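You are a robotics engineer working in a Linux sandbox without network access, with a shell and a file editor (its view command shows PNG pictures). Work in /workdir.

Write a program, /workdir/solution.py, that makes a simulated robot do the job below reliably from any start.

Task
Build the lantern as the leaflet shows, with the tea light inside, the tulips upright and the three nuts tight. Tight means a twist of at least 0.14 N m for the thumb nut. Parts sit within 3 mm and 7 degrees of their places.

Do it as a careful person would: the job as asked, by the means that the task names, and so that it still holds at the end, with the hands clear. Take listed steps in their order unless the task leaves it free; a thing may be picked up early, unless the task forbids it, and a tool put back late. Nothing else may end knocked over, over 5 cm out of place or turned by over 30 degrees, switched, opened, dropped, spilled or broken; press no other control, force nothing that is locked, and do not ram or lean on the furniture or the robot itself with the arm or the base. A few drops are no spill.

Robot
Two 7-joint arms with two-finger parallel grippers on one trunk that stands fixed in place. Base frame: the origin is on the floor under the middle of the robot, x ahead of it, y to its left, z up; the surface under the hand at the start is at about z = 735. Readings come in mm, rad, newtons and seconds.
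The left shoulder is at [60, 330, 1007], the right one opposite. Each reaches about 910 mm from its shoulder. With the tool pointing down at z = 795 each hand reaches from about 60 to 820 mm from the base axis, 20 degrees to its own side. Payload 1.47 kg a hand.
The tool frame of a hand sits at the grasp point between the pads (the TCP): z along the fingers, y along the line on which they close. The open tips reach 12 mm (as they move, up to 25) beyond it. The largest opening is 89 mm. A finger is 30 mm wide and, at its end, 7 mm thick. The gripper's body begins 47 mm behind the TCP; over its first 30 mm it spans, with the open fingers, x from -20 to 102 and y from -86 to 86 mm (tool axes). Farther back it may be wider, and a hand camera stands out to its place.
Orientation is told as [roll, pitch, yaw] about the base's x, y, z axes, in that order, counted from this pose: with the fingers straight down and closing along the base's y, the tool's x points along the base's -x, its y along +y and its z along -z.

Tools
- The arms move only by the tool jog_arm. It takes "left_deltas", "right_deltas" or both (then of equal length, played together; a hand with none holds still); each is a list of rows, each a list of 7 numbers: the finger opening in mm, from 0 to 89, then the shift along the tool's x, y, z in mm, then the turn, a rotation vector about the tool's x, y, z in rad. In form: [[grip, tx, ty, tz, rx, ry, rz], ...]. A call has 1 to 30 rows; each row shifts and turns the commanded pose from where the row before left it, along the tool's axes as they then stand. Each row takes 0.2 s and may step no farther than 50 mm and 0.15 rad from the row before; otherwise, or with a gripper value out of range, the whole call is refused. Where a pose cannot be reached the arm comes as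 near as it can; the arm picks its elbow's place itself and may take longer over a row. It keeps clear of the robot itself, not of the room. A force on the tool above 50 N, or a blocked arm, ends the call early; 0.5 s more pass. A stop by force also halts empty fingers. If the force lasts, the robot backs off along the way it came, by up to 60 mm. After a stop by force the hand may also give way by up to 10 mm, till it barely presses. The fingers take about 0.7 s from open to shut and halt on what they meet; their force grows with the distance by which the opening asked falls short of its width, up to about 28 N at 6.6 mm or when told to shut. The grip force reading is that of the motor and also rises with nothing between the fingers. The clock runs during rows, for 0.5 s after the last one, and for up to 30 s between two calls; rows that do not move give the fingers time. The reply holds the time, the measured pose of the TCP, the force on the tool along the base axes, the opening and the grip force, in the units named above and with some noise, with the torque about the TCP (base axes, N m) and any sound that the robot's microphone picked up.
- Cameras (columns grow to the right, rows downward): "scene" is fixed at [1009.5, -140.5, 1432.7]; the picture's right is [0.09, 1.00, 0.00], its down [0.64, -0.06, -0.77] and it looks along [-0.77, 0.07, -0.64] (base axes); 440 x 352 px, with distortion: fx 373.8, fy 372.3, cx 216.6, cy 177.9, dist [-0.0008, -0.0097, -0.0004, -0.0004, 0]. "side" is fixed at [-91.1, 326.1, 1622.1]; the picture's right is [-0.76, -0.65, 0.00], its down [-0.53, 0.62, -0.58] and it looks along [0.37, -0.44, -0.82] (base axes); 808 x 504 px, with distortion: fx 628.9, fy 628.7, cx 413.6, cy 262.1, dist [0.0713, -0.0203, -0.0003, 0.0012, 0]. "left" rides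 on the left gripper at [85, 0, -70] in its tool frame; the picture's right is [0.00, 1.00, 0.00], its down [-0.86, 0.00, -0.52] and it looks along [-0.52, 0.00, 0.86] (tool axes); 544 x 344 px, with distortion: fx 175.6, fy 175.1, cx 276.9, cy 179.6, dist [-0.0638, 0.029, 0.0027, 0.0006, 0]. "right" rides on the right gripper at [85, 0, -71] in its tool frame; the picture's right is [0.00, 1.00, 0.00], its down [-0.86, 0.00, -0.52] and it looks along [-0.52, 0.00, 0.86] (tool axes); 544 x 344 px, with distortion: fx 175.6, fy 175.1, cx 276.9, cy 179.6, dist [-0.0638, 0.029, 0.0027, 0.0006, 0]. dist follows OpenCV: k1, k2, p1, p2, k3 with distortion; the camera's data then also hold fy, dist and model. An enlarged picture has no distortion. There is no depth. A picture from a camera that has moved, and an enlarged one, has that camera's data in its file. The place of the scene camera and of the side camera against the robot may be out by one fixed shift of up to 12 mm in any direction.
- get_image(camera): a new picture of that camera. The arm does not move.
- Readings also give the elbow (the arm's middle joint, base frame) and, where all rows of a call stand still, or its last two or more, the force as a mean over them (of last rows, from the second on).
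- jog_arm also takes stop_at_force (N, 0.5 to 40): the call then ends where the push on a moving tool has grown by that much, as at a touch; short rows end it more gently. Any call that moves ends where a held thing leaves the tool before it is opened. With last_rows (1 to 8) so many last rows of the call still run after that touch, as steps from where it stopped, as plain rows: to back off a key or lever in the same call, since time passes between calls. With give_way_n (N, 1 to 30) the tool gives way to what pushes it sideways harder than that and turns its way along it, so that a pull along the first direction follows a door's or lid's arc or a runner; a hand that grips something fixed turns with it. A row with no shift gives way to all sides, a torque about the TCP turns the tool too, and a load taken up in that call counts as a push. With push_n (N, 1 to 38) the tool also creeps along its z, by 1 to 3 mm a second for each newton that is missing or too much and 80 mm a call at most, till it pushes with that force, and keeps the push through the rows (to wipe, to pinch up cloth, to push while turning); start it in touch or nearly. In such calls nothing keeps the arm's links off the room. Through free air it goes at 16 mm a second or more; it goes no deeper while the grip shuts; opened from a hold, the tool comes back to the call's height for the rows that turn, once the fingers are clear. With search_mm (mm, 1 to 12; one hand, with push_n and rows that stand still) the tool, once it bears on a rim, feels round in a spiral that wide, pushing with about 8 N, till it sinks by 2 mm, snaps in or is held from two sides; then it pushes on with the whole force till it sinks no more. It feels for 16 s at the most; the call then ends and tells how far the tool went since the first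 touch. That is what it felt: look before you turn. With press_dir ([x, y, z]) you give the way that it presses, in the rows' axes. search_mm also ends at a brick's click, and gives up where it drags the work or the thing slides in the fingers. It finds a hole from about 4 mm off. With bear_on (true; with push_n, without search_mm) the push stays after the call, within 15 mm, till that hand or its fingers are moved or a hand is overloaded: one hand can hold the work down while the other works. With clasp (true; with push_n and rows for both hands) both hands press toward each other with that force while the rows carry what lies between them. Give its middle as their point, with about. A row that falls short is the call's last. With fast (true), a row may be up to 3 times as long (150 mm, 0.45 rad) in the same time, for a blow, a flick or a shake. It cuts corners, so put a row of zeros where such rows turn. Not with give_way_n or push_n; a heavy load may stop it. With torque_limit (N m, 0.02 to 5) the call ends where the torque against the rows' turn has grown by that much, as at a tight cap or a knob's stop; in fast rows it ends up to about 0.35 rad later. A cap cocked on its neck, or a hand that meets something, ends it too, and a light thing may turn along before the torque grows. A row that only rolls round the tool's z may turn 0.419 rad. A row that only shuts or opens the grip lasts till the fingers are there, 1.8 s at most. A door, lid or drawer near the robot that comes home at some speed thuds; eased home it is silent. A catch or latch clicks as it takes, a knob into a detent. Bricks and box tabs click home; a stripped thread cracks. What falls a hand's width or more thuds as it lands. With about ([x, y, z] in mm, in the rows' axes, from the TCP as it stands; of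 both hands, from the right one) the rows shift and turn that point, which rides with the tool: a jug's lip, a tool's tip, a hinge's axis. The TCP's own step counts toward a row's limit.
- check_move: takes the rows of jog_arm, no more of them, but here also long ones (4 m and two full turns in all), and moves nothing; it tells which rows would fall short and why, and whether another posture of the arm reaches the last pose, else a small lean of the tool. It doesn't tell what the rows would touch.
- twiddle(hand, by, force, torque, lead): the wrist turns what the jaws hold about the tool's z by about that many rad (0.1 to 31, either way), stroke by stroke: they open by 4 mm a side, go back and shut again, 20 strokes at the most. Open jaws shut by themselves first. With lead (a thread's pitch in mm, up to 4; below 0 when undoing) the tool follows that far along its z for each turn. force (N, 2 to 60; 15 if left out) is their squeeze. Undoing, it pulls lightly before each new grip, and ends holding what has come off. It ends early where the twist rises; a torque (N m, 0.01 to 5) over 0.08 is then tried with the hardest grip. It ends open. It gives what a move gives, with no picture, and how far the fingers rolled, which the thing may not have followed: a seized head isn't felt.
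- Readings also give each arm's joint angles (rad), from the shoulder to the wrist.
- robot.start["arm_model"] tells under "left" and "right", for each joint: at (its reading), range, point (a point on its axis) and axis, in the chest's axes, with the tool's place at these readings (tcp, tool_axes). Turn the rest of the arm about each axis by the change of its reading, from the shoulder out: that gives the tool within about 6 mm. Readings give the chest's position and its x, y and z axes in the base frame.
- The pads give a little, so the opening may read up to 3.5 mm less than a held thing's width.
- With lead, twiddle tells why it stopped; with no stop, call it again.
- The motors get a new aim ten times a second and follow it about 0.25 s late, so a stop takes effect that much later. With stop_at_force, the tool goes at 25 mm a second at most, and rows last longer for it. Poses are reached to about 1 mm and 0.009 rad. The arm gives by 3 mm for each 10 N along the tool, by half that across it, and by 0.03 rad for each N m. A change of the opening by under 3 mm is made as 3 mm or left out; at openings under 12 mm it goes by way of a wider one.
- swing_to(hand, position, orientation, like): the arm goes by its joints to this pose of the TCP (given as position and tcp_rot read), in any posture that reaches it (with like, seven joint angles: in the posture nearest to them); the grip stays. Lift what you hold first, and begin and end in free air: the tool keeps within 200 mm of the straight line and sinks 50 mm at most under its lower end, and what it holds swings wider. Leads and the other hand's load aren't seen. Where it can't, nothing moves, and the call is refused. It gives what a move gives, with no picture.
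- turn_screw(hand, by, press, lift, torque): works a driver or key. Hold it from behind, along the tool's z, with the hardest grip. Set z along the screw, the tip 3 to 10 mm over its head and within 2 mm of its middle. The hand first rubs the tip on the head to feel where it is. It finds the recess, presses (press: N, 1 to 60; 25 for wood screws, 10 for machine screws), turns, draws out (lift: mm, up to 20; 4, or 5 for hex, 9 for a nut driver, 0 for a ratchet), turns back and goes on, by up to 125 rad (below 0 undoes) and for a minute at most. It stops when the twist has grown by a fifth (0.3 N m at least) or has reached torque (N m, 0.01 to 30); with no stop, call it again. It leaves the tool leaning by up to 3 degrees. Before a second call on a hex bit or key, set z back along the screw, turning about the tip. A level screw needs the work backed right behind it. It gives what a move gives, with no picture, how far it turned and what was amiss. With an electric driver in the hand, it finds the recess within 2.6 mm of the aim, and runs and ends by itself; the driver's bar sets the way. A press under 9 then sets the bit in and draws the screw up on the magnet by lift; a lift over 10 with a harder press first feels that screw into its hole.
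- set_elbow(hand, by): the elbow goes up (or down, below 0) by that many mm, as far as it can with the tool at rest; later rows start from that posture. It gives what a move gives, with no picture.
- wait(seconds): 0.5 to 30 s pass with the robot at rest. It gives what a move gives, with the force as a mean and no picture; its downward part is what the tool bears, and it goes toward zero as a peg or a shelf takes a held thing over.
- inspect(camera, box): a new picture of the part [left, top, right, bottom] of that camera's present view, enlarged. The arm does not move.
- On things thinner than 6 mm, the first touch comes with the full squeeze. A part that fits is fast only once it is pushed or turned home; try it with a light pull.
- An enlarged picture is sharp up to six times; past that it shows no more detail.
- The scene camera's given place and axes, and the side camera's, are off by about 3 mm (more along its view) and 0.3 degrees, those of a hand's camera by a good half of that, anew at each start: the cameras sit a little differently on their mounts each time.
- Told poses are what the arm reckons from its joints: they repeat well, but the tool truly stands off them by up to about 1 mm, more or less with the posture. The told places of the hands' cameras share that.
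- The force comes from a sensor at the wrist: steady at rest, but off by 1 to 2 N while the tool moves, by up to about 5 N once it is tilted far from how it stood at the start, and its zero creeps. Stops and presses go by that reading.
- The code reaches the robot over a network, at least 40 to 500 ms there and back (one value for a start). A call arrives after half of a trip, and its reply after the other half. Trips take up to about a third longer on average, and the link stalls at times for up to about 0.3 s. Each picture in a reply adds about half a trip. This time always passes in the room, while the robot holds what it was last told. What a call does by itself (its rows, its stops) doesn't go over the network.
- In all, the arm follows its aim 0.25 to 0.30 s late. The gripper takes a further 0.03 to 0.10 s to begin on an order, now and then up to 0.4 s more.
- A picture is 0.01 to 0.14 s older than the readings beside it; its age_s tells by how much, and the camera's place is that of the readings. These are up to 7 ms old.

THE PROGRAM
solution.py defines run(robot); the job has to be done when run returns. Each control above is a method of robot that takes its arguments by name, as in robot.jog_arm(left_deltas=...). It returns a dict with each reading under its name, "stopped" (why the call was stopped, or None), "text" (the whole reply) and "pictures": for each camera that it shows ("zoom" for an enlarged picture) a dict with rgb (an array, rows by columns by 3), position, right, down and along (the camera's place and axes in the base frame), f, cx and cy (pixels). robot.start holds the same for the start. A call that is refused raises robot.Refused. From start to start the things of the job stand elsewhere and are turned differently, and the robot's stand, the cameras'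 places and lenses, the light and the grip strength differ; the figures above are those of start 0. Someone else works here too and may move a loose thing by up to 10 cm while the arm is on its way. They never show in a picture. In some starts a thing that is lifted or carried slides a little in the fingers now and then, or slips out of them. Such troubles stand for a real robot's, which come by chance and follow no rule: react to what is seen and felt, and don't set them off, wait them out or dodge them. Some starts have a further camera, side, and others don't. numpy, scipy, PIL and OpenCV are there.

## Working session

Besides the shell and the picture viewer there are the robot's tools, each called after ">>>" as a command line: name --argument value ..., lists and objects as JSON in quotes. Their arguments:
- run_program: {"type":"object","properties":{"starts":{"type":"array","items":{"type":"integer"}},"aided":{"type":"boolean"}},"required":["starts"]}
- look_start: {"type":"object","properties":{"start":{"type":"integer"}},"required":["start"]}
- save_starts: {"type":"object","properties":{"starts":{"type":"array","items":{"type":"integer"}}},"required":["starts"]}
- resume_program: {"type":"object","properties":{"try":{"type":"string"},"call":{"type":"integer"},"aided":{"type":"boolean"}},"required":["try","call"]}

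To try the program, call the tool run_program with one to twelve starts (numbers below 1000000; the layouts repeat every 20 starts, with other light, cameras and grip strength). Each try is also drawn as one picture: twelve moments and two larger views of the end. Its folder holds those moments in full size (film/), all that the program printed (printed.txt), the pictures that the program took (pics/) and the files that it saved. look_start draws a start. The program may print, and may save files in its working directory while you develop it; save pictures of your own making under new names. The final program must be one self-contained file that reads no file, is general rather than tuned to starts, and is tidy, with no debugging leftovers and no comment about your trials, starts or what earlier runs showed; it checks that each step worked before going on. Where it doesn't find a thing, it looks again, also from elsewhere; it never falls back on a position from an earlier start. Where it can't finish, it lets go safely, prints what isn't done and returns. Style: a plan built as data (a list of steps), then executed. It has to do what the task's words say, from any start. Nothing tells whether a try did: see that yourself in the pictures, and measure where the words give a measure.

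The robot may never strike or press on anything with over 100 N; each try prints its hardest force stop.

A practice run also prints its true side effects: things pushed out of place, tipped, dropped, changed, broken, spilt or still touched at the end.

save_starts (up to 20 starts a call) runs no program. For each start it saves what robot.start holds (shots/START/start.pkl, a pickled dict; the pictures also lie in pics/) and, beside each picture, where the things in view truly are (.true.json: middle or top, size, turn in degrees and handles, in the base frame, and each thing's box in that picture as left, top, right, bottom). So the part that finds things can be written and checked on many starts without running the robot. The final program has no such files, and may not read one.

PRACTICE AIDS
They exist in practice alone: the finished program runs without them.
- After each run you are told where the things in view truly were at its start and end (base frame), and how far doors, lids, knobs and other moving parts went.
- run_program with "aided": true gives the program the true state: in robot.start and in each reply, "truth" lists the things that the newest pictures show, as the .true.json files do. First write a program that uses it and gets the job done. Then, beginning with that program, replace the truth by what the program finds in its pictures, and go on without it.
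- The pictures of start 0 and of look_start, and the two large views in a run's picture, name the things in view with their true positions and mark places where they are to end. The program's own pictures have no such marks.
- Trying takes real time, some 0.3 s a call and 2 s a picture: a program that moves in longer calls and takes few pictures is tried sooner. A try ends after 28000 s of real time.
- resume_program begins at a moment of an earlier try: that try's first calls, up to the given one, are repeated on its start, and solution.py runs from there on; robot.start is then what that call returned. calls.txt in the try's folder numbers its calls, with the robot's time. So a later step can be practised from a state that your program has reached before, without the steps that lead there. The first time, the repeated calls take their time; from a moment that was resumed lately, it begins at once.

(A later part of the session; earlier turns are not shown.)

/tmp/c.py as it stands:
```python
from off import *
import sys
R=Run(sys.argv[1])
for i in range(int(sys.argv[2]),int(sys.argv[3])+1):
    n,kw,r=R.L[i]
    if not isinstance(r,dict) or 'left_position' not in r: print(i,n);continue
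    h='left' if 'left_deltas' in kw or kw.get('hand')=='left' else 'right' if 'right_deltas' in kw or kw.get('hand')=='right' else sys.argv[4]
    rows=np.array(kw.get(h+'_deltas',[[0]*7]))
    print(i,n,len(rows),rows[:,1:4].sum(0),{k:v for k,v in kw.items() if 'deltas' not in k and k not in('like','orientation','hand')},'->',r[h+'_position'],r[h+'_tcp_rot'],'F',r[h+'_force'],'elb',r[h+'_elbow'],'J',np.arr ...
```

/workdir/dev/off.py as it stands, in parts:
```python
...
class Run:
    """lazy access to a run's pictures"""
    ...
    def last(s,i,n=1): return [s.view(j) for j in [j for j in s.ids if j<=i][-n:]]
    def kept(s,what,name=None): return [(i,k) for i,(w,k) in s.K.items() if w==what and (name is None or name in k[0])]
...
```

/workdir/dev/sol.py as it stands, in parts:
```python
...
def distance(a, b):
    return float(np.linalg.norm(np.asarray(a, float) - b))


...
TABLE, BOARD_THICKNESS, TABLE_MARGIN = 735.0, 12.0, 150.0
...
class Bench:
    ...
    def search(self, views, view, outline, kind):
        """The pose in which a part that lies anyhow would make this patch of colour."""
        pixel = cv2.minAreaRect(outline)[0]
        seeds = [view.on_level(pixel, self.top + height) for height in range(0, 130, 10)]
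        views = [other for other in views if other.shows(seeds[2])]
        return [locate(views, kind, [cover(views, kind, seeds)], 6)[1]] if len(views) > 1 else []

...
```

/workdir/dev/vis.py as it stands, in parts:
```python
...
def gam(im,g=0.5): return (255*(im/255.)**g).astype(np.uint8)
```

>>> run_program --starts '[53,45]' --aided true

```text
start 53: the program ran to its end; ended at 1101 s after 699 calls; force stops 0; side effects: none; picture: runs/023_start53/film.png
truly, at the start (base frame, mm): candle cup middle [367.0, -143.0, 753.0], turned -164.0 degrees; tea light middle [294.0, -19.0, 757.0], turned -92.0 degrees; corner post middle [330.0, 128.0, 789.0], turned -90.0 degrees; corner post middle [350.0, 178.0, 789.0], turned -90.0 degrees; corner post middle [415.0, 128.0, 789.0], turned -90.0 degrees; corner post middle [435.0, 178.0, 789.0], turned -90.0 degrees; corner post middle [500.0, 128.0, 789.0], turned -90.0 degrees; corner post middle [520.0, 178.0, 789.0], turned -90.0 degrees; blue tulip panel middle [336.0, 248.0, 786.0], turned -90.0 degrees; yellow tulip panel middle [356.0, 328.0, 786.0], turned -90.0 degrees; blue tulip panel middle [441.0, 328.0, 786.0], turned -90.0 degrees; yellow tulip panel middle [421.0, 248.0, 786.0], turned -90.0 degrees; blue tulip panel middle [506.0, 248.0, 786.0], turned -90.0 degrees; yellow tulip panel middle [526.0, 328.0, 786.0], turned -90.0 degrees; top ring middle [476.0, -214.0, 751.0], turned 92.0 degrees; lantern roof middle [496.0, -418.0, 769.0], turned -4.0 degrees
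truly, at the end (base frame, mm): candle cup middle [361.0, -142.0, 753.0], turned -163.0 degrees; tea light middle [285.0, -19.0, 757.0], turned -91.0 degrees; corner post middle [516.0, -29.0, 805.0], turned -89.0 degrees; corner post middle [514.0, 33.0, 805.0], turned -89.0 degrees; corner post middle [407.0, 32.0, 805.0], turned -89.0 degrees; corner post middle [408.0, -30.0, 805.0], turned -149.0 degrees; corner post middle [460.0, 63.0, 805.0], turned -87.0 degrees; corner post middle [462.0, -61.0, 805.0], turned -148.0 degrees; blue tulip panel middle [490.0, -45.0, 806.0], turned -149.0 degrees; yellow tulip panel middle [342.0, 329.0, 786.0], turned -89.0 degrees; blue tulip panel middle [525.0, 108.0, 748.0], turned 74.0 degrees; yellow tulip panel middle [408.0, 250.0, 786.0], turned -89.0 degrees; blue tulip panel middle [408.0, 1.0, 806.0], turned -89.0 degrees; yellow tulip panel middle [512.0, 332.0, 786.0], turned -89.0 degrees; top ring middle [471.0, -211.0, 751.0], turned 93.0 degrees; lantern roof middle [495.0, -418.0, 768.0], turned -2.0 degrees
blue panel 3: it slipped out of the fingers
blue panel 3: it is not in its place
blue panel 3: the arm fell short
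Not done: blue panel 3, yellow panel 1, yellow panel 2, yellow panel 3

start 45: the program ran to its end; ended at 1982 s after 1079 calls; force stops 0; side effects: none; picture: runs/023_start45/film.png
truly, at the start (base frame, mm): candle cup middle [378.0, -61.0, 753.0], turned -53.0 degrees; tea light middle [391.0, 86.0, 757.0], turned 119.0 degrees; corner post middle [430.0, 178.0, 789.0], turned -90.0 degrees; corner post middle [450.0, 228.0, 789.0], turned -90.0 degrees; corner post middle [515.0, 178.0, 789.0], turned -90.0 degrees; corner post middle [535.0, 228.0, 789.0], turned -90.0 degrees; corner post middle [600.0, 178.0, 789.0], turned -90.0 degrees; corner post middle [620.0, 228.0, 789.0], turned -90.0 degrees; blue tulip panel middle [436.0, 298.0, 786.0], turned -90.0 degrees; yellow tulip panel middle [456.0, 378.0, 786.0], turned -90.0 degrees; blue tulip panel middle [541.0, 378.0, 786.0], turned -90.0 degrees; yellow tulip panel middle [521.0, 298.0, 786.0], turned -90.0 degrees; blue tulip panel middle [606.0, 298.0, 786.0], turned -90.0 degrees; yellow tulip panel middle [626.0, 378.0, 786.0], turned -90.0 degrees; top ring middle [580.0, -147.0, 751.0], turned -90.0 degrees; lantern roof middle [555.0, -287.0, 772.0], turned -90.0 degrees
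truly, at the end (base frame, mm): candle cup middle [378.0, -61.0, 753.0], turned -53.0 degrees; tea light middle [391.0, 86.0, 757.0], turned 119.0 degrees; corner post middle [624.0, 18.0, 805.0], turned -87.0 degrees; corner post middle [623.0, 80.0, 805.0], turned -91.0 degrees; corner post middle [517.0, 80.0, 805.0], turned -89.0 degrees; corner post middle [516.0, 17.0, 805.0], turned -151.0 degrees; corner post middle [570.0, 111.0, 805.0], turned -150.0 degrees; corner post middle [570.0, -14.0, 805.0], turned -149.0 degrees; blue tulip panel middle [597.0, 2.0, 806.0], turned -150.0 degrees; yellow tulip panel middle [624.0, 49.0, 806.0], turned -90.0 degrees; blue tulip panel middle [597.0, 96.0, 806.0], turned -30.0 degrees; yellow tulip panel middle [543.0, 96.0, 806.0], turned -150.0 degrees; blue tulip panel middle [516.0, 48.0, 806.0], turned -90.0 degrees; yellow tulip panel middle [543.0, 1.0, 806.0], turned -30.0 degrees; top ring middle [580.0, -147.0, 751.0], turned -90.0 degrees; lantern roof middle [555.0, -287.0, 772.0], turned -90.0 degrees
```

```bash
cd /workdir; for s in 53 45; do echo start $s; grep -E "TRY|OVERB|TOUCH|REGRIP|TROUBLE|!!|== [by]" runs/023_start$s/out.txt | sed 's/\.00//g; s/\.0\b//g' | cut -c1-135 | awk '!/False/ || /\) [1-9]/ || /\] [1-9] \(/'; done; grep -c "TRY.*False" runs/023_start*/out.txt;  cat > /tmp/d.py <<'E'
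from off import *
R=Run('023_start53');last={}
for i,(n,kw,r) in enumerate(R.L):
    if not isinstance(r,dict): continue
    for t in r.get('truth',[]):
        if t['name']=='yellow tulip panel' and t['centre'][1]<270:
            c=np.array(t['centre'])
            if 'y' in last and distance(c,last['y'][1])>1.5: print(last['y'],i,n,c)
            last['y']=(i,c)
E
dev/py /tmp/d.py
```

```text
start 53
363 == blue panel 1 522
403 TRY 3 0.50 (0 1.20) [0.2 1.7 85.5] True [-0 1.3 81.1] [0 0.1 1.2] ([0.8 -0.9 -0.1] 0 (847 926))
411 TRY 3 0.50 (1.20 0) [1.7 -0.1 84.7] True [1.6 0 81.1] [-0.1 0.4 0.8] ([0.5 -0.6 -0.1] 0 (847 926))
419 TRY 3 0.50 (0 2) [0.2 2.5 85.2] True [-0.2 2.3 81.2] [0.4 -0.1 1.2] ([0.6 -0.9 -0] 0 (847 926))
427 TRY 3 0.50 (1.70 0) [1.7 -0.3 85] True [1.4 -0.5 81.1] [-0.2 0.2 1.1] ([0.4 -0.3 -0.1] 0 (847 926))
435 TRY 3 0.50 (2.30 0) [2.7 -0.2 86] True [2.2 0.6 80.9] [-0.3 0.1 1.3] ([1.1 -0.1 -0.3] 0 (847 926))
447 TRY 3 0.50 (3 0) [3.2 -0 84.8] True [2.3 -0.1 81.1] [0.2 -1.1 0.7] ([1.3 -0.5 -0.1] 0 (847 926))
467 == blue panel 2 691
505 TRY 3 0.50 (0 1.20) [-0.6 1.2 85.3] True [-0.2 0.7 81.9] [0.4 0.1 0.9] ([-0 -0.8 0.4] 0 (847 926))
522 OVERBOARD ([-4.1 -0.7 3.3] 6 (903 987))
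526 TOUCH ([-3.9 -0.5 3] 6 (747 830)) 5.75
529 REGRIP ([0.6 -0.2 5.9] 0 (747 826)) 5.65 1.90
544 TRY 3 0.50 (0 2) [-0.6 2.1 85.5] True [-0.6 2.2 81] [-0.5 -0.1 1.2] ([0.9 -0.4 -0.5] 0 (847 926))
552 TRY 3 0.50 (-1.70 0) [-1.5 -0.2 85.3] True [-1.6 -0.3 81.1] [0 -0.1 1.7] ([0.8 0.2 -0.4] 0 (847 926))
558 TRY 3 0.50 (1.70 0) [2.2 -0.4 85.5] True [2.4 -0.9 81.1] [-0.1 -0.2 1.3] ([0.8 -0.3 -0.4] 0 (847 926))
562 TRY 3 0.50 (-2.30 0) [-3 0.6 85.4] True [-2.7 0.5 81] [0.3 0 1.6] ([0.8 0.1 -0.5] 0 (847 926))
566 TRY 3 0.50 (2.30 0) [2.5 -0.3 85.1] True [2.4 -0.5 81] [0.4 0 1] ([0.3 0.2 -0.5] 0 (847 926))
570 TRY 3 0.50 (-3 0) [-3.3 0.1 85.4] True [-2.6 0.9 81] [0.2 -0.2 1.2] ([0.6 -0.4 -0.5] 0 (847 926))
590 == blue panel 3 881
611 !! heard thud
611 TROUBLE it slipped out of the fingers stopped (left hand): the held thing left the tool; the commanded pose is now the measured one
631 TROUBLE it is not in its place None <[415.3 96.9 922.3] yaw180 lean-0/0>
635 == blue panel 3 937
693 TROUBLE the arm fell short None <[488.1 164.6 806.5] yaw90 lean20/-0>
start 45
360 == blue panel 1 603
398 TRY 3 0.50 (0 1.20) [-0.1 0.8 84.6] True [0.1 0.9 81.3] [0.4 -0.2 -0.3] ([1.2 0 -0.4] 0 (847 926))
414 TRY 3 0.50 (0 2) [-0.1 2.1 83.9] True [-0.3 1.8 81.3] [0.3 -0.3 0.7] ([0.8 0.1 -0.4] 0 (847 926))
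420 TRY 3 0.50 (0 -2) [-0.5 -2.5 86] True [-0.6 -2.6 81.4] [0.2 0.1 1.1] ([0.6 0.2 -0.3] 0 (847 926))
424 TRY 3 0.50 (1.70 0) [2.2 0.3 85.4] True [1.2 0.1 79.9] [0.1 -1.3 1.2] ([1.3 -0.1 -0.8] 0 (845 924))
432 TRY 3 0.50 (-1.70 0) [-1.5 -0.7 85] True [-1.2 -0.9 80.5] [0.1 0.3 1] ([0.6 -0.5 -0.2] 1 (846 925))
438 TRY 3 0.50 (2.30 0) [2.7 -0.4 85.7] True [2.6 -0.5 81.6] [0 0.2 1.2] ([0.7 0.3 -0.1] 0 (847 926))
446 TRY 3 0.50 (-2.30 0) [-2.8 0.7 86] True [-2.8 0.6 81.2] [0.2 -0.1 0.9] ([0.5 0.5 -0.5] 0 (847 926))
450 TRY 3 0.50 (3 0) [2.8 0.6 85.7] True [2.8 0.8 81.6] [0 0.4 0.9] ([0.8 0.1 -0.1] 0 (847 926))
470 == blue panel 2 798
517 TRY 3 0.50 (0 1.20) [0.5 1.8 85.2] True [0.3 1.6 81.4] [0 0.2 1.3] ([-0.1 -0.4 -0.2] 0 (847 926))
533 TRY 3 0.50 (0 2) [0.4 2.1 85.3] True [0.2 2.1 81.3] [-0.4 -0.2 1.3] ([-0.1 -0.6 -0.3] 0 (847 926))
541 TRY 3 0.50 (-1.70 0) [-1.3 0.5 85.4] True [-0.6 -0.1 76.5] [0.9 0.5 0.2] ([-0.1 -0.4 -1.1] 0 (842 921))
555 TRY 3 0.50 (-2.30 0) [-2.7 -0.4 85.4] True [-2.8 -0.3 81.2] [0.1 0.1 1] ([-0.5 -0.5 -0.4] 0 (847 926))
561 TRY 3 0.50 (2.30 0) [2.3 0.1 85.4] True [1.5 -0.5 79.9] [-0.4 -0.3 0.8] ([0.3 -1 -0.7] 0 (845 925))
567 TRY 3 0.50 (-3 0) [-2.6 0.1 85.7] True [-2.9 -0.1 81.3] [0.2 0 0.9] ([0.1 -0.1 -0.3] 0 (847 926))
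587 == blue panel 3 1003
646 TRY 3 0.20 (0 -1.20) [0.3 -1.4 85.8] True [-0.2 -1.6 80.8] [0.1 0.1 1.4] ([0.8 -0.3 -0.8] 0 (847 926))
651 TRY 3 0.20 (1.20 0) [1.5 -0.1 85.6] True [0.6 -0.2 79.2] [1.3 -0.6 1] ([-0.1 -0.7 -1.4] 0 (845 925))
670 TRY 3 0.20 (0 -2) [0.2 -2.2 86] True [-0.1 -2.3 80.8] [0 0.3 1.5] ([0.3 -0.4 -0.8] 0 (847 926))
675 TRY 3 0.20 (1.70 0) [1.6 0.5 85.4] True [0.7 0.5 78.2] [1 -0.7 -0.5] ([0.4 -0.5 -1.4] 0 (844 924))
682 TRY 3 0.20 (-1.70 0) [-1.9 -0.1 85.4] True [-1.1 -0.1 78.6] [0.1 -0.3 0.3] ([0.8 -0.1 -1] 0 (845 924))
691 TRY 3 0.20 (2.30 0) [2.8 -0.2 85] True [2.5 -0.2 80.5] [0 0.1 1.5] ([0.2 -1.1 -1.1] 0 (847 926))
701 TRY 3 0.20 (-2.30 0) [-2.5 -0.6 86] True [-3.2 -0.7 80.6] [0.2 -0.1 1.2] ([0.7 -0.5 -1] 0 (847 926))
705 TRY 3 0.20 (3 0) [2.7 -0.1 86.2] True [2.8 -0 85.6] [-1.4 1.2 0.7] ([0.8 -1.2 -1] 0 (851 931))
725 == yellow panel 1 1297
771 TRY 3 0.20 (0 1.20) [0.2 1.9 86.1] True [0 1.8 81.5] [0.3 -0.2 1.1] ([-0.4 -0.2 -1.3] 1 (847 926))
795 TRY 3 0.20 (0 2) [1.1 2.1 85.3] True [1 2.2 81.7] [0.2 0 1.4] ([0.1 0 -1.1] 0 (847 926))
801 TRY 3 0.20 (0 -2) [-0.6 -2.4 85.4] True [-0.2 -2.5 81.4] [0.2 -0.1 1.5] ([-0.1 -0.7 -0.4] 0 (847 926))
805 TRY 3 0.20 (-1.70 0) [-1.9 0.3 85.5] True [-1.7 0.2 81.7] [0.2 0.2 1] ([-0.2 -0.1 -0.1] 0 (847 926))
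821 TRY 3 0.20 (-2.30 0) [-3.1 -0.3 85.1] True [-3.3 -0.2 81.3] [0.1 -0.2 1.5] ([-0.1 -0.2 -0.5] 0 (847 926))
825 TRY 3 0.20 (2.30 0) [2.4 0.4 85.5] True [2.4 0.4 81.4] [0.1 0 1.5] ([0.3 0.1 -0.4] 0 (847 926))
833 TRY 3 0.20 (-3 0) [-3.6 -0.3 85.2] True [-3 -0.4 81.3] [0.5 -0.1 1.4] ([0.1 -0.1 -0.5] 0 (847 926))
853 == yellow panel 2 1572
911 TRY 6 0.50 (0 -2) [-0.2 -2.3 85.8] True [-0.7 -2.3 85.8] [-0.2 -0.2 0] ([0.7 0.2 3.9] 0 (847 926))
923 TRY 6 0.50 (-1.70 0) [-2.1 -0.3 85.9] True [-2.3 -0.2 85.9] [0.3 0.1 0.6] ([0.7 0.4 4] 0 (847 926))
927 TRY 6 0.50 (2.30 0) [2.5 0.2 85.6] True [2 0.3 85.6] [-0.2 0.1 0.1] ([0.4 0.6 3.7] 0 (847 926))
935 TRY 6 0.50 (-2.30 0) [-2.8 -0.2 85.6] True [-2.9 -0.1 85.6] [0.3 0.1 -1.8] ([0.9 0.2 3.7] 0 (847 926))
939 TRY 6 0.50 (3 0) [3 -0.1 86.2] True [3 -0.2 85.6] [-1.1 1 0.6] ([1 0.1 3.7] 0 (847 926))
964 == yellow panel 3 1774
1002 TRY 6 0.50 (0.70 0) [1 0.2 85.4] True [0.9 0.3 81] [0 -0.1 1.1] ([0.2 -0.1 -0.5] 0 (847 926))
1010 TRY 6 0.50 (0 -1.20) [-0 -2 84.9] True [-0.2 -2.5 81.2] [0.3 -0.2 1.4] ([0.3 -0.6 -0.3] 0 (847 926))
1023 TRY 6 0.50 (1.20 0) [1.4 0.6 84.6] True [1.4 0.7 81.2] [0.1 0.4 1.1] ([0 -0.3 -0.3] 0 (847 926))
1027 TRY 6 0.50 (0 2) [-0.3 2.1 85.7] True [-0.2 1.6 81] [0.3 -0.2 1.1] ([0.2 0.1 -0.5] 1 (847 926))
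1044 TRY 6 0.50 (1.70 0) [1.9 -0.9 84.9] True [1.7 -0.4 81.2] [-0.3 0.2 1] ([0.2 -0.2 -0.3] 0 (847 926))
1052 TRY 6 0.50 (2.30 0) [1.7 0.4 85.6] True [1.7 0.4 80.9] [0.1 0.2 1.1] ([0.2 -0.2 -0.6] 0 (847 926))
1058 TRY 6 0.50 (-3 0) [-3.4 0.5 85.8] True [-3.7 0.2 81.1] [-0.2 -0.2 1.2] ([-0.2 0 -0.4] 0 (847 926))
runs/023_start45/out.txt:43
runs/023_start53/out.txt:15
(690, array([422., 248., 786.])) 691 jog_arm [408. 250. 786.]
```

```bash
cd /workdir
awk '($1>=505 && $1<=532) || ($1>=596 && $1<=612) || $1>=635' runs/023_start53/out.txt | grep -v " rod " | cut -c1-190; dev/py /tmp/c.py 023_start53 686 695 left | cut -c1-330; dev/py /tmp/c.py 023_start53 608 611 left | cut -c1-330; grep -B3 -A3 "^691" runs/023_start53/calls.txt | cut -c1-300
```

```text
505 TRY 3 0.50 (0 1.20) [-0.6 1.2 85.3] True [-0.2 0.7 81.9] [0.4 0.1 0.9] ([-0.0 -0.8 0.4] 0 (847.00 926.00))
511 TRY 3 0.50 (0 -1.20) [-0.4 -1.6 85.8] False [0.2 -1.2 76.2] [0.2 0.2 0.3] ([-0.0 -0.2 -0.3] 0 (841.00 920.00))
515 TRY 3 0.50 (-1.20 0) [-0.8 -0.0 85.4] False [-0.6 0.1 75.9] [0.4 -0.5 0.3] ([0.1 -1.0 0.4] 0 (841.00 920.00))
519 in hand 0.53 [-0.8 1.2 -4.8] [-0.2 0.0 -0.1] 1.90 (true [3.9 1.7 3.1] 6)
522 in hand 0.65 [-0.4 0.9 -2.2] [-0.0 0.1 -0.0] 1.90 (true [3.9 1.4 -1.1] 6)
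522 OVERBOARD ([-4.1 -0.7 3.3] 6 (903.00 987.00))
526 TOUCH ([-3.9 -0.5 3.0] 6 (747.00 830.00)) 5.75
529 REGRIP ([0.6 -0.2 5.9] 0 (747.00 826.00)) 5.65 1.90
531 in hand 0.83 [-0.2 1.9 6.2] [-0.3 0.4 -0.3] 1.90 (true [0.6 -0.5 -5.9] 0)
596 measure blue panel 0.56 0.76 <[437.5 329.4 746.5] tilt3.4@-5 yaw90.1> moved [5.6 -2.5 -0.8] (true [1.2 -1.1 0.1] 3)
603 register 3 [-0.0 -0.1 -0.1 -0.0] 0.12
606 pick left <[440.8 329.1 813.9] yaw90 lean-0/-0> hold 0 22.00 cost 1.26 to <[496.1 46.1 832.4] yaw150 lean-0/0>
608 grip 1.90 [-2.2 -0.5 0.3] [-0.1 -1.0 0.7]
611 !! heard thud
611 TROUBLE it slipped out of the fingers stopped (left hand): the held thing left the tool; the commanded pose is now the measured one <[501.3 108.3 978.2] yaw137 lean0/2>
635 == blue panel 3 937
656 stock ((nut 0.63 [516.0 -314.0 754.0] 1) (nut 0.58 [371.0 -344.0 751.0] 2) (ring 0.56 [476.0 -212.0 750.0] 1) (nut 0.49 [281.0 -195.0 752.0] 2) (yell 0.46 [526.0 329.0 786.0] 1) (cup 0.4
662 measure blue panel 0.58 0.99 <[496.0 94.9 752.1] tilt90.2@-26 yaw63.9> moved [2.6 1.5 3.5] (true [-0.5 -1.5 -0.0] 90)
666 pick left <[531.5 85.9 786.9] yaw270 lean-20/-0> hold 20 0 cost 12.59 to <[521.1 145.0 786.9] yaw270 lean-20/-0>
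668 drag <[531.8 86.0 778.5] yaw270 lean-20/0> [-0.1 -0.6 0.2]
669 dragged <[521.1 142.7 774.6] yaw270 lean-20/0> [0.4 -2.8 4.0]
679 measure blue panel 0.70 0.98 <[496.7 115.2 747.9] tilt91.0@-18 yaw72.4> moved [13.3 -33.4 -4.2] (true [1.7 -1.2 0.2] 90)
685 measure blue panel 0.67 0.98 <[496.7 115.5 747.6] tilt90.1@-17 yaw72.5> moved [0.1 0.4 -0.0] (true [1.6 -1.7 0.2] 90)
688 pick left <[534.4 112.0 782.7] yaw90 lean20/-0> hold 20 0 cost 10.04 to <[488.5 150.5 782.7] yaw90 lean20/-0>
690 drag <[534.8 111.6 776.6] yaw90 lean20/0> [0.4 -0.5 0.1]
691 dragged <[496.4 144.9 774.8] yaw90 lean21/-1> [11.4 -10.1 3.3]
693 TROUBLE the arm fell short None <[488.1 164.6 806.5] yaw90 lean20/-0>
699 cpu 136.66
686 jog_arm 2 [0. 0. 0.] {} -> [512.0, 20.3, 922.0] [0.0, -0.002, -1.051] F [0.1, -0.7, -0.6] elb [170.9, 251.0, 1272.2] J [ 0.63  0.29 -0.04  1.8   0.01  1.05  2.68] 
687 swing_to 1 [0 0 0] {'position': [534.420362834476, 118.79458493096166, 921.7846247369437]} -> [534.6, 119.0, 921.9] [0.002, 0.351, 1.574] F [0.0, -0.4, -0.2] elb [151.1, 305.9, 1289.0] J [ 0.19  0.14  0.12  2.05  0.41  0.89 -1.52] 
688 jog_arm 5 [-41.18   0.   113.13] {} -> [534.2, 118.5, 801.4] [0.003, 0.351, 1.576] F [0.4, -0.6, -0.2] elb [207.1, 287.0, 1262.0] J [ 0.26  0.36  0.07  2.13  0.56  0.61 -1.69] 
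689 jog_arm 4 [-0.    0.   19.94] {'stop_at_force': 6} -> [534.1, 112.0, 782.6] [0.004, 0.349, 1.574] F [0.2, -0.5, -0.3] elb [217.9, 283.1, 1255.1] J [ 0.26  0.41  0.09  2.12  0.57  0.56 -1.7 ] 
690 jog_arm 20 [-6.84  0.   18.79] {'stop_at_force': 3} -> [534.8, 111.6, 776.6] [0.002, 0.349, 1.574] F [0.4, -0.5, 0.1] elb [221.8, 281.9, 1251.7] J [ 0.26  0.43  0.09  2.12  0.58  0.55 -1.71] stopped in row 10 (left hand): the force on the tool changed
691 jog_arm 23 [-36.38  45.87 -13.15] {'push_n': 5, 'press_dir': [-0.3419582634502766, -0.0018794290288693676, 0.9397132614817122]} -> [496.4, 144.9, 774.8] [-0.021, 0.358, 1.567] F [11.4, -10.1, 3.3] elb [196.2, 296.2, 1269.8] J [ 0.19  0.31  0.13  2.31  0.67  0.48 -1.85] 
692 jog_arm 2 [0. 0. 0.] {} -> [498.3, 145.1, 775.0] [-0.028, 0.358, 1.569] F [3.3, -1.4, -1.0] elb [196.1, 297.0, 1269.9] J [ 0.19  0.31  0.14  2.31  0.68  0.47 -1.85] 
693 jog_arm 4 [ -0.   0. -40.] {} -> [488.1, 164.6, 806.5] [-0.002, 0.35, 1.571] F [0.3, -0.3, -0.6] elb [167.0, 305.9, 1284.1] J [ 0.17  0.2   0.1   2.34  0.6   0.58 -1.8 ] 
694 get_image
695 jog_arm 2 [0. 0. 0.] {} -> [488.1, 164.5, 806.4] [-0.002, 0.35, 1.571] F [0.1, -0.2, -0.5] elb [167.9, 306.0, 1283.0] J [ 0.17  0.2   0.1   2.34  0.6   0.58 -1.8 ] 
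608 jog_arm 2 [0. 0. 0.] {} -> [439.8, 329.0, 814.6] [0.007, 0.0, 1.574] F [-2.2, -0.5, 0.3] elb [108.0, 328.0, 1301.0] J [-0.35 -0.01  0.36  2.56  0.01  0.61 -1.57] 
609 jog_arm 4 [ -0.  -0. -25.] {} -> [440.9, 329.0, 839.3] [0.0, 0.0, 1.574] F [0.2, -0.5, -1.0] elb [89.0, 321.1, 1303.0] J [-0.35 -0.09  0.35  2.54  0.05  0.68 -1.6 ] 
610 jog_arm 5 [  -0.     -0.   -132.12] {} -> [440.6, 329.3, 971.2] [0.002, 0.0, 1.574] F [0.3, -0.7, -0.7] elb [25.0, 302.0, 1300.9] J [-0.32 -0.31  0.29  2.33  0.1   1.11 -1.65] 
611 swing_to 1 [0 0 0] {'position': [496.2137040561528, 46.090778979375365, 970.9896251705858]} -> [501.3, 108.3, 978.2] [0.028, 0.003, 2.393] F [-0.5, -2.6, -1.0] elb [129.0, 301.0, 1295.1] J [ 0.23  0.08  0.23  1.92  0.01  1.15 -0.29] stopped (left hand): the held thing left the tool; the comma
688 1081.0 s jog_arm
689 1082.5 s jog_arm
690 1085.0 s jog_arm
691 1090.2 s jog_arm
692 1091.8 s jog_arm
693 1093.3 s jog_arm
694 1093.3 s get_image
```

View /workdir/runs/023_start53/film.png

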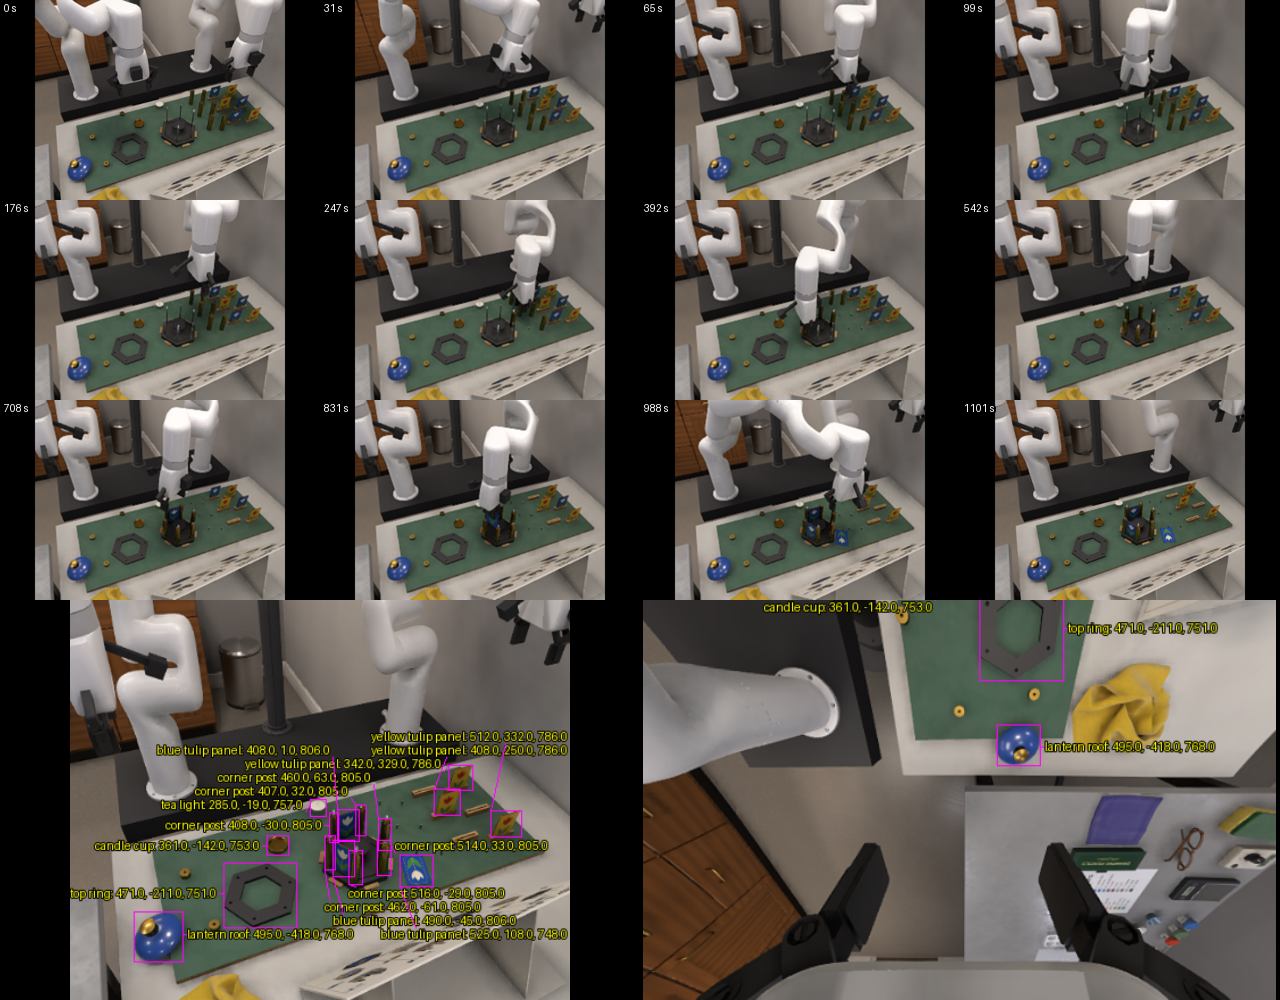

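```bash
cd /workdir
cat > /tmp/s.py <<'E'
from off import *
R=Run('021_start33');ims=[]
k=R.kept('measure','yellow')
for i,(name,a,pose) in k[:2]:
    for v in R.last(i,2): ims.append(cv2.resize(gam(v.rgb,.8),None,fx=1.3,fy=1.3,interpolation=cv2.INTER_CUBIC)[:440,:700])
cv2.imwrite('/tmp/a.png',np.vstack([np.hstack(ims[:2]),np.hstack(ims[2:4])])[...,::-1])
E
dev/py /tmp/s.py; for r in runs/02[013]_*; do echo -n "$r: "; grep -A3 "hold 0 22" $r/out.txt | grep "in hand" | awk '{printf "%s ", $6}'; echo; done; grep -E "TRY|in hand|== [by]" runs/023_start*/out.txt -h | awk '/in hand/{print "\nin hand",$6} /TRY/ && $5=="(0" {printf "%s:%s ", $8, substr($10,1,1)}'
```

```text
runs/020_start20: -0.2 0.0 -0.0 -0.1 -0.2 -0.2 
runs/020_start22: 0.3 0.9 -0.5 0.6 -0.3 
runs/021_start21: -0.6 -0.8 -0.7 0.1 -0.4 -0.4 
runs/021_start23: 0.9 0.8 0.7 0.6 -0.0 1.1 
runs/021_start24: 0.2 0.0 0.9 0.2 0.6 0.4 
runs/021_start25: 0.5 -0.1 0.6 -0.6 0.6 0.5 
runs/021_start27: 0.8 0.2 0.8 0.6 0.7 0.5 
runs/021_start30: -0.6 -0.5 -0.6 -0.8 
runs/021_start33: -0.4 0.0 -0.4 -0.2 -0.1 -0.3 
runs/021_start36: 0.5 0.3 0.7 0.8 0.1 1.0 
runs/021_start37: 1.0 0.1 1.0 0.7 0.7 1.3 
runs/021_start39: 0.4 0.9 0.1 0.7 -0.1 0.8 
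runs/023_start45: 0.4 0.5 -0.0 -0.3 0.2 0.1 
runs/023_start53: 1.1 1.1 

in hand -0.1

in hand 0.5

in hand 0.2

in hand 0.4

in hand 0.5

in hand -0.3

in hand -0.3

in hand 0.4
0.4:F 0.8:T -1.0:F 2.1:T -2.5:T 
in hand 0.4

in hand 0.5
-0.4:F 1.8:T -0.9:F 2.1:T -1.8:F 
in hand 0.3

in hand -0.0
-0.5:F 1.6:F -1.4:T 1.6:F -2.2:T 
in hand -0.9

in hand -0.3
-0.2:F 1.9:T -1.5:F 2.1:T -2.4:T 
in hand 0.8

in hand 0.2
0.0:F 1.4:F -0.9:F 2.1:F -2.3:T 
in hand -0.6

in hand 0.1
-0.2:F 0.6:F -2.0:T 2.1:T -1.6:F 
in hand -0.2

in hand 0.7

in hand -0.1

in hand 0.4

in hand 0.5

in hand -0.2

in hand 0.8

in hand 0.4

in hand 0.3

in hand 1.1
0.1:F 1.7:T -1.1:F 2.5:T -1.9:F 
in hand 0.9

in hand 1.1
-0.4:F 1.2:T -1.6:F 
in hand 1.2

in hand 0.9

in hand 1.9

in hand 1.2
2.1:T -1.9:F 
in hand 1.5
```

View /tmp/a.png

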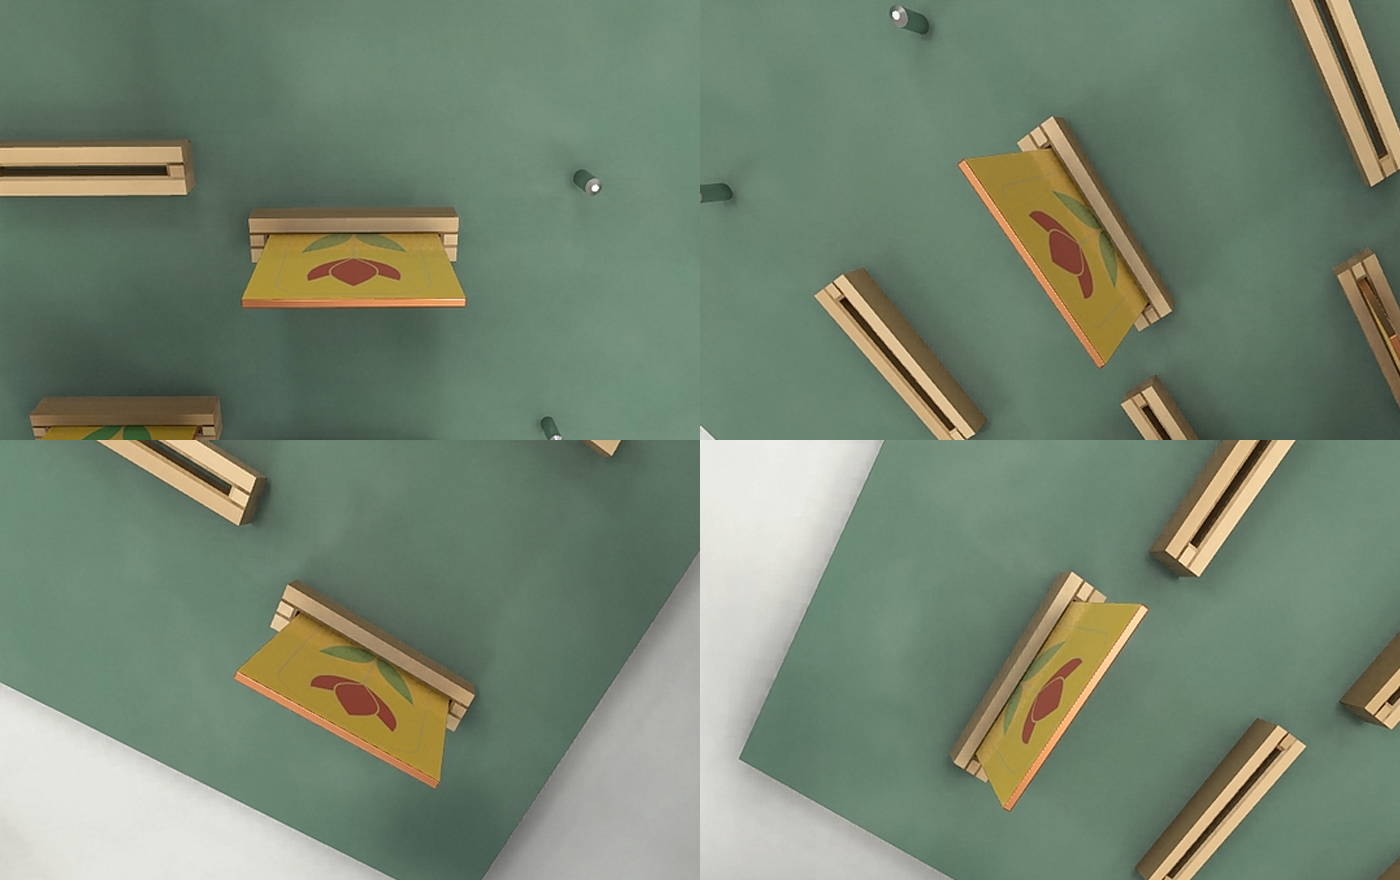

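```bash
cd /workdir && wc -l src/*
```

```text
  113 src/00_head.py
  103 src/10_parts.py
  207 src/15_kinds.py
  378 src/20_vision.py
  261 src/25_bench.py
  222 src/30_hand.py
  184 src/40_moves.py
  226 src/45_crew.py
  262 src/50_build.py
   56 src/60_plan.py
 2012 total
```

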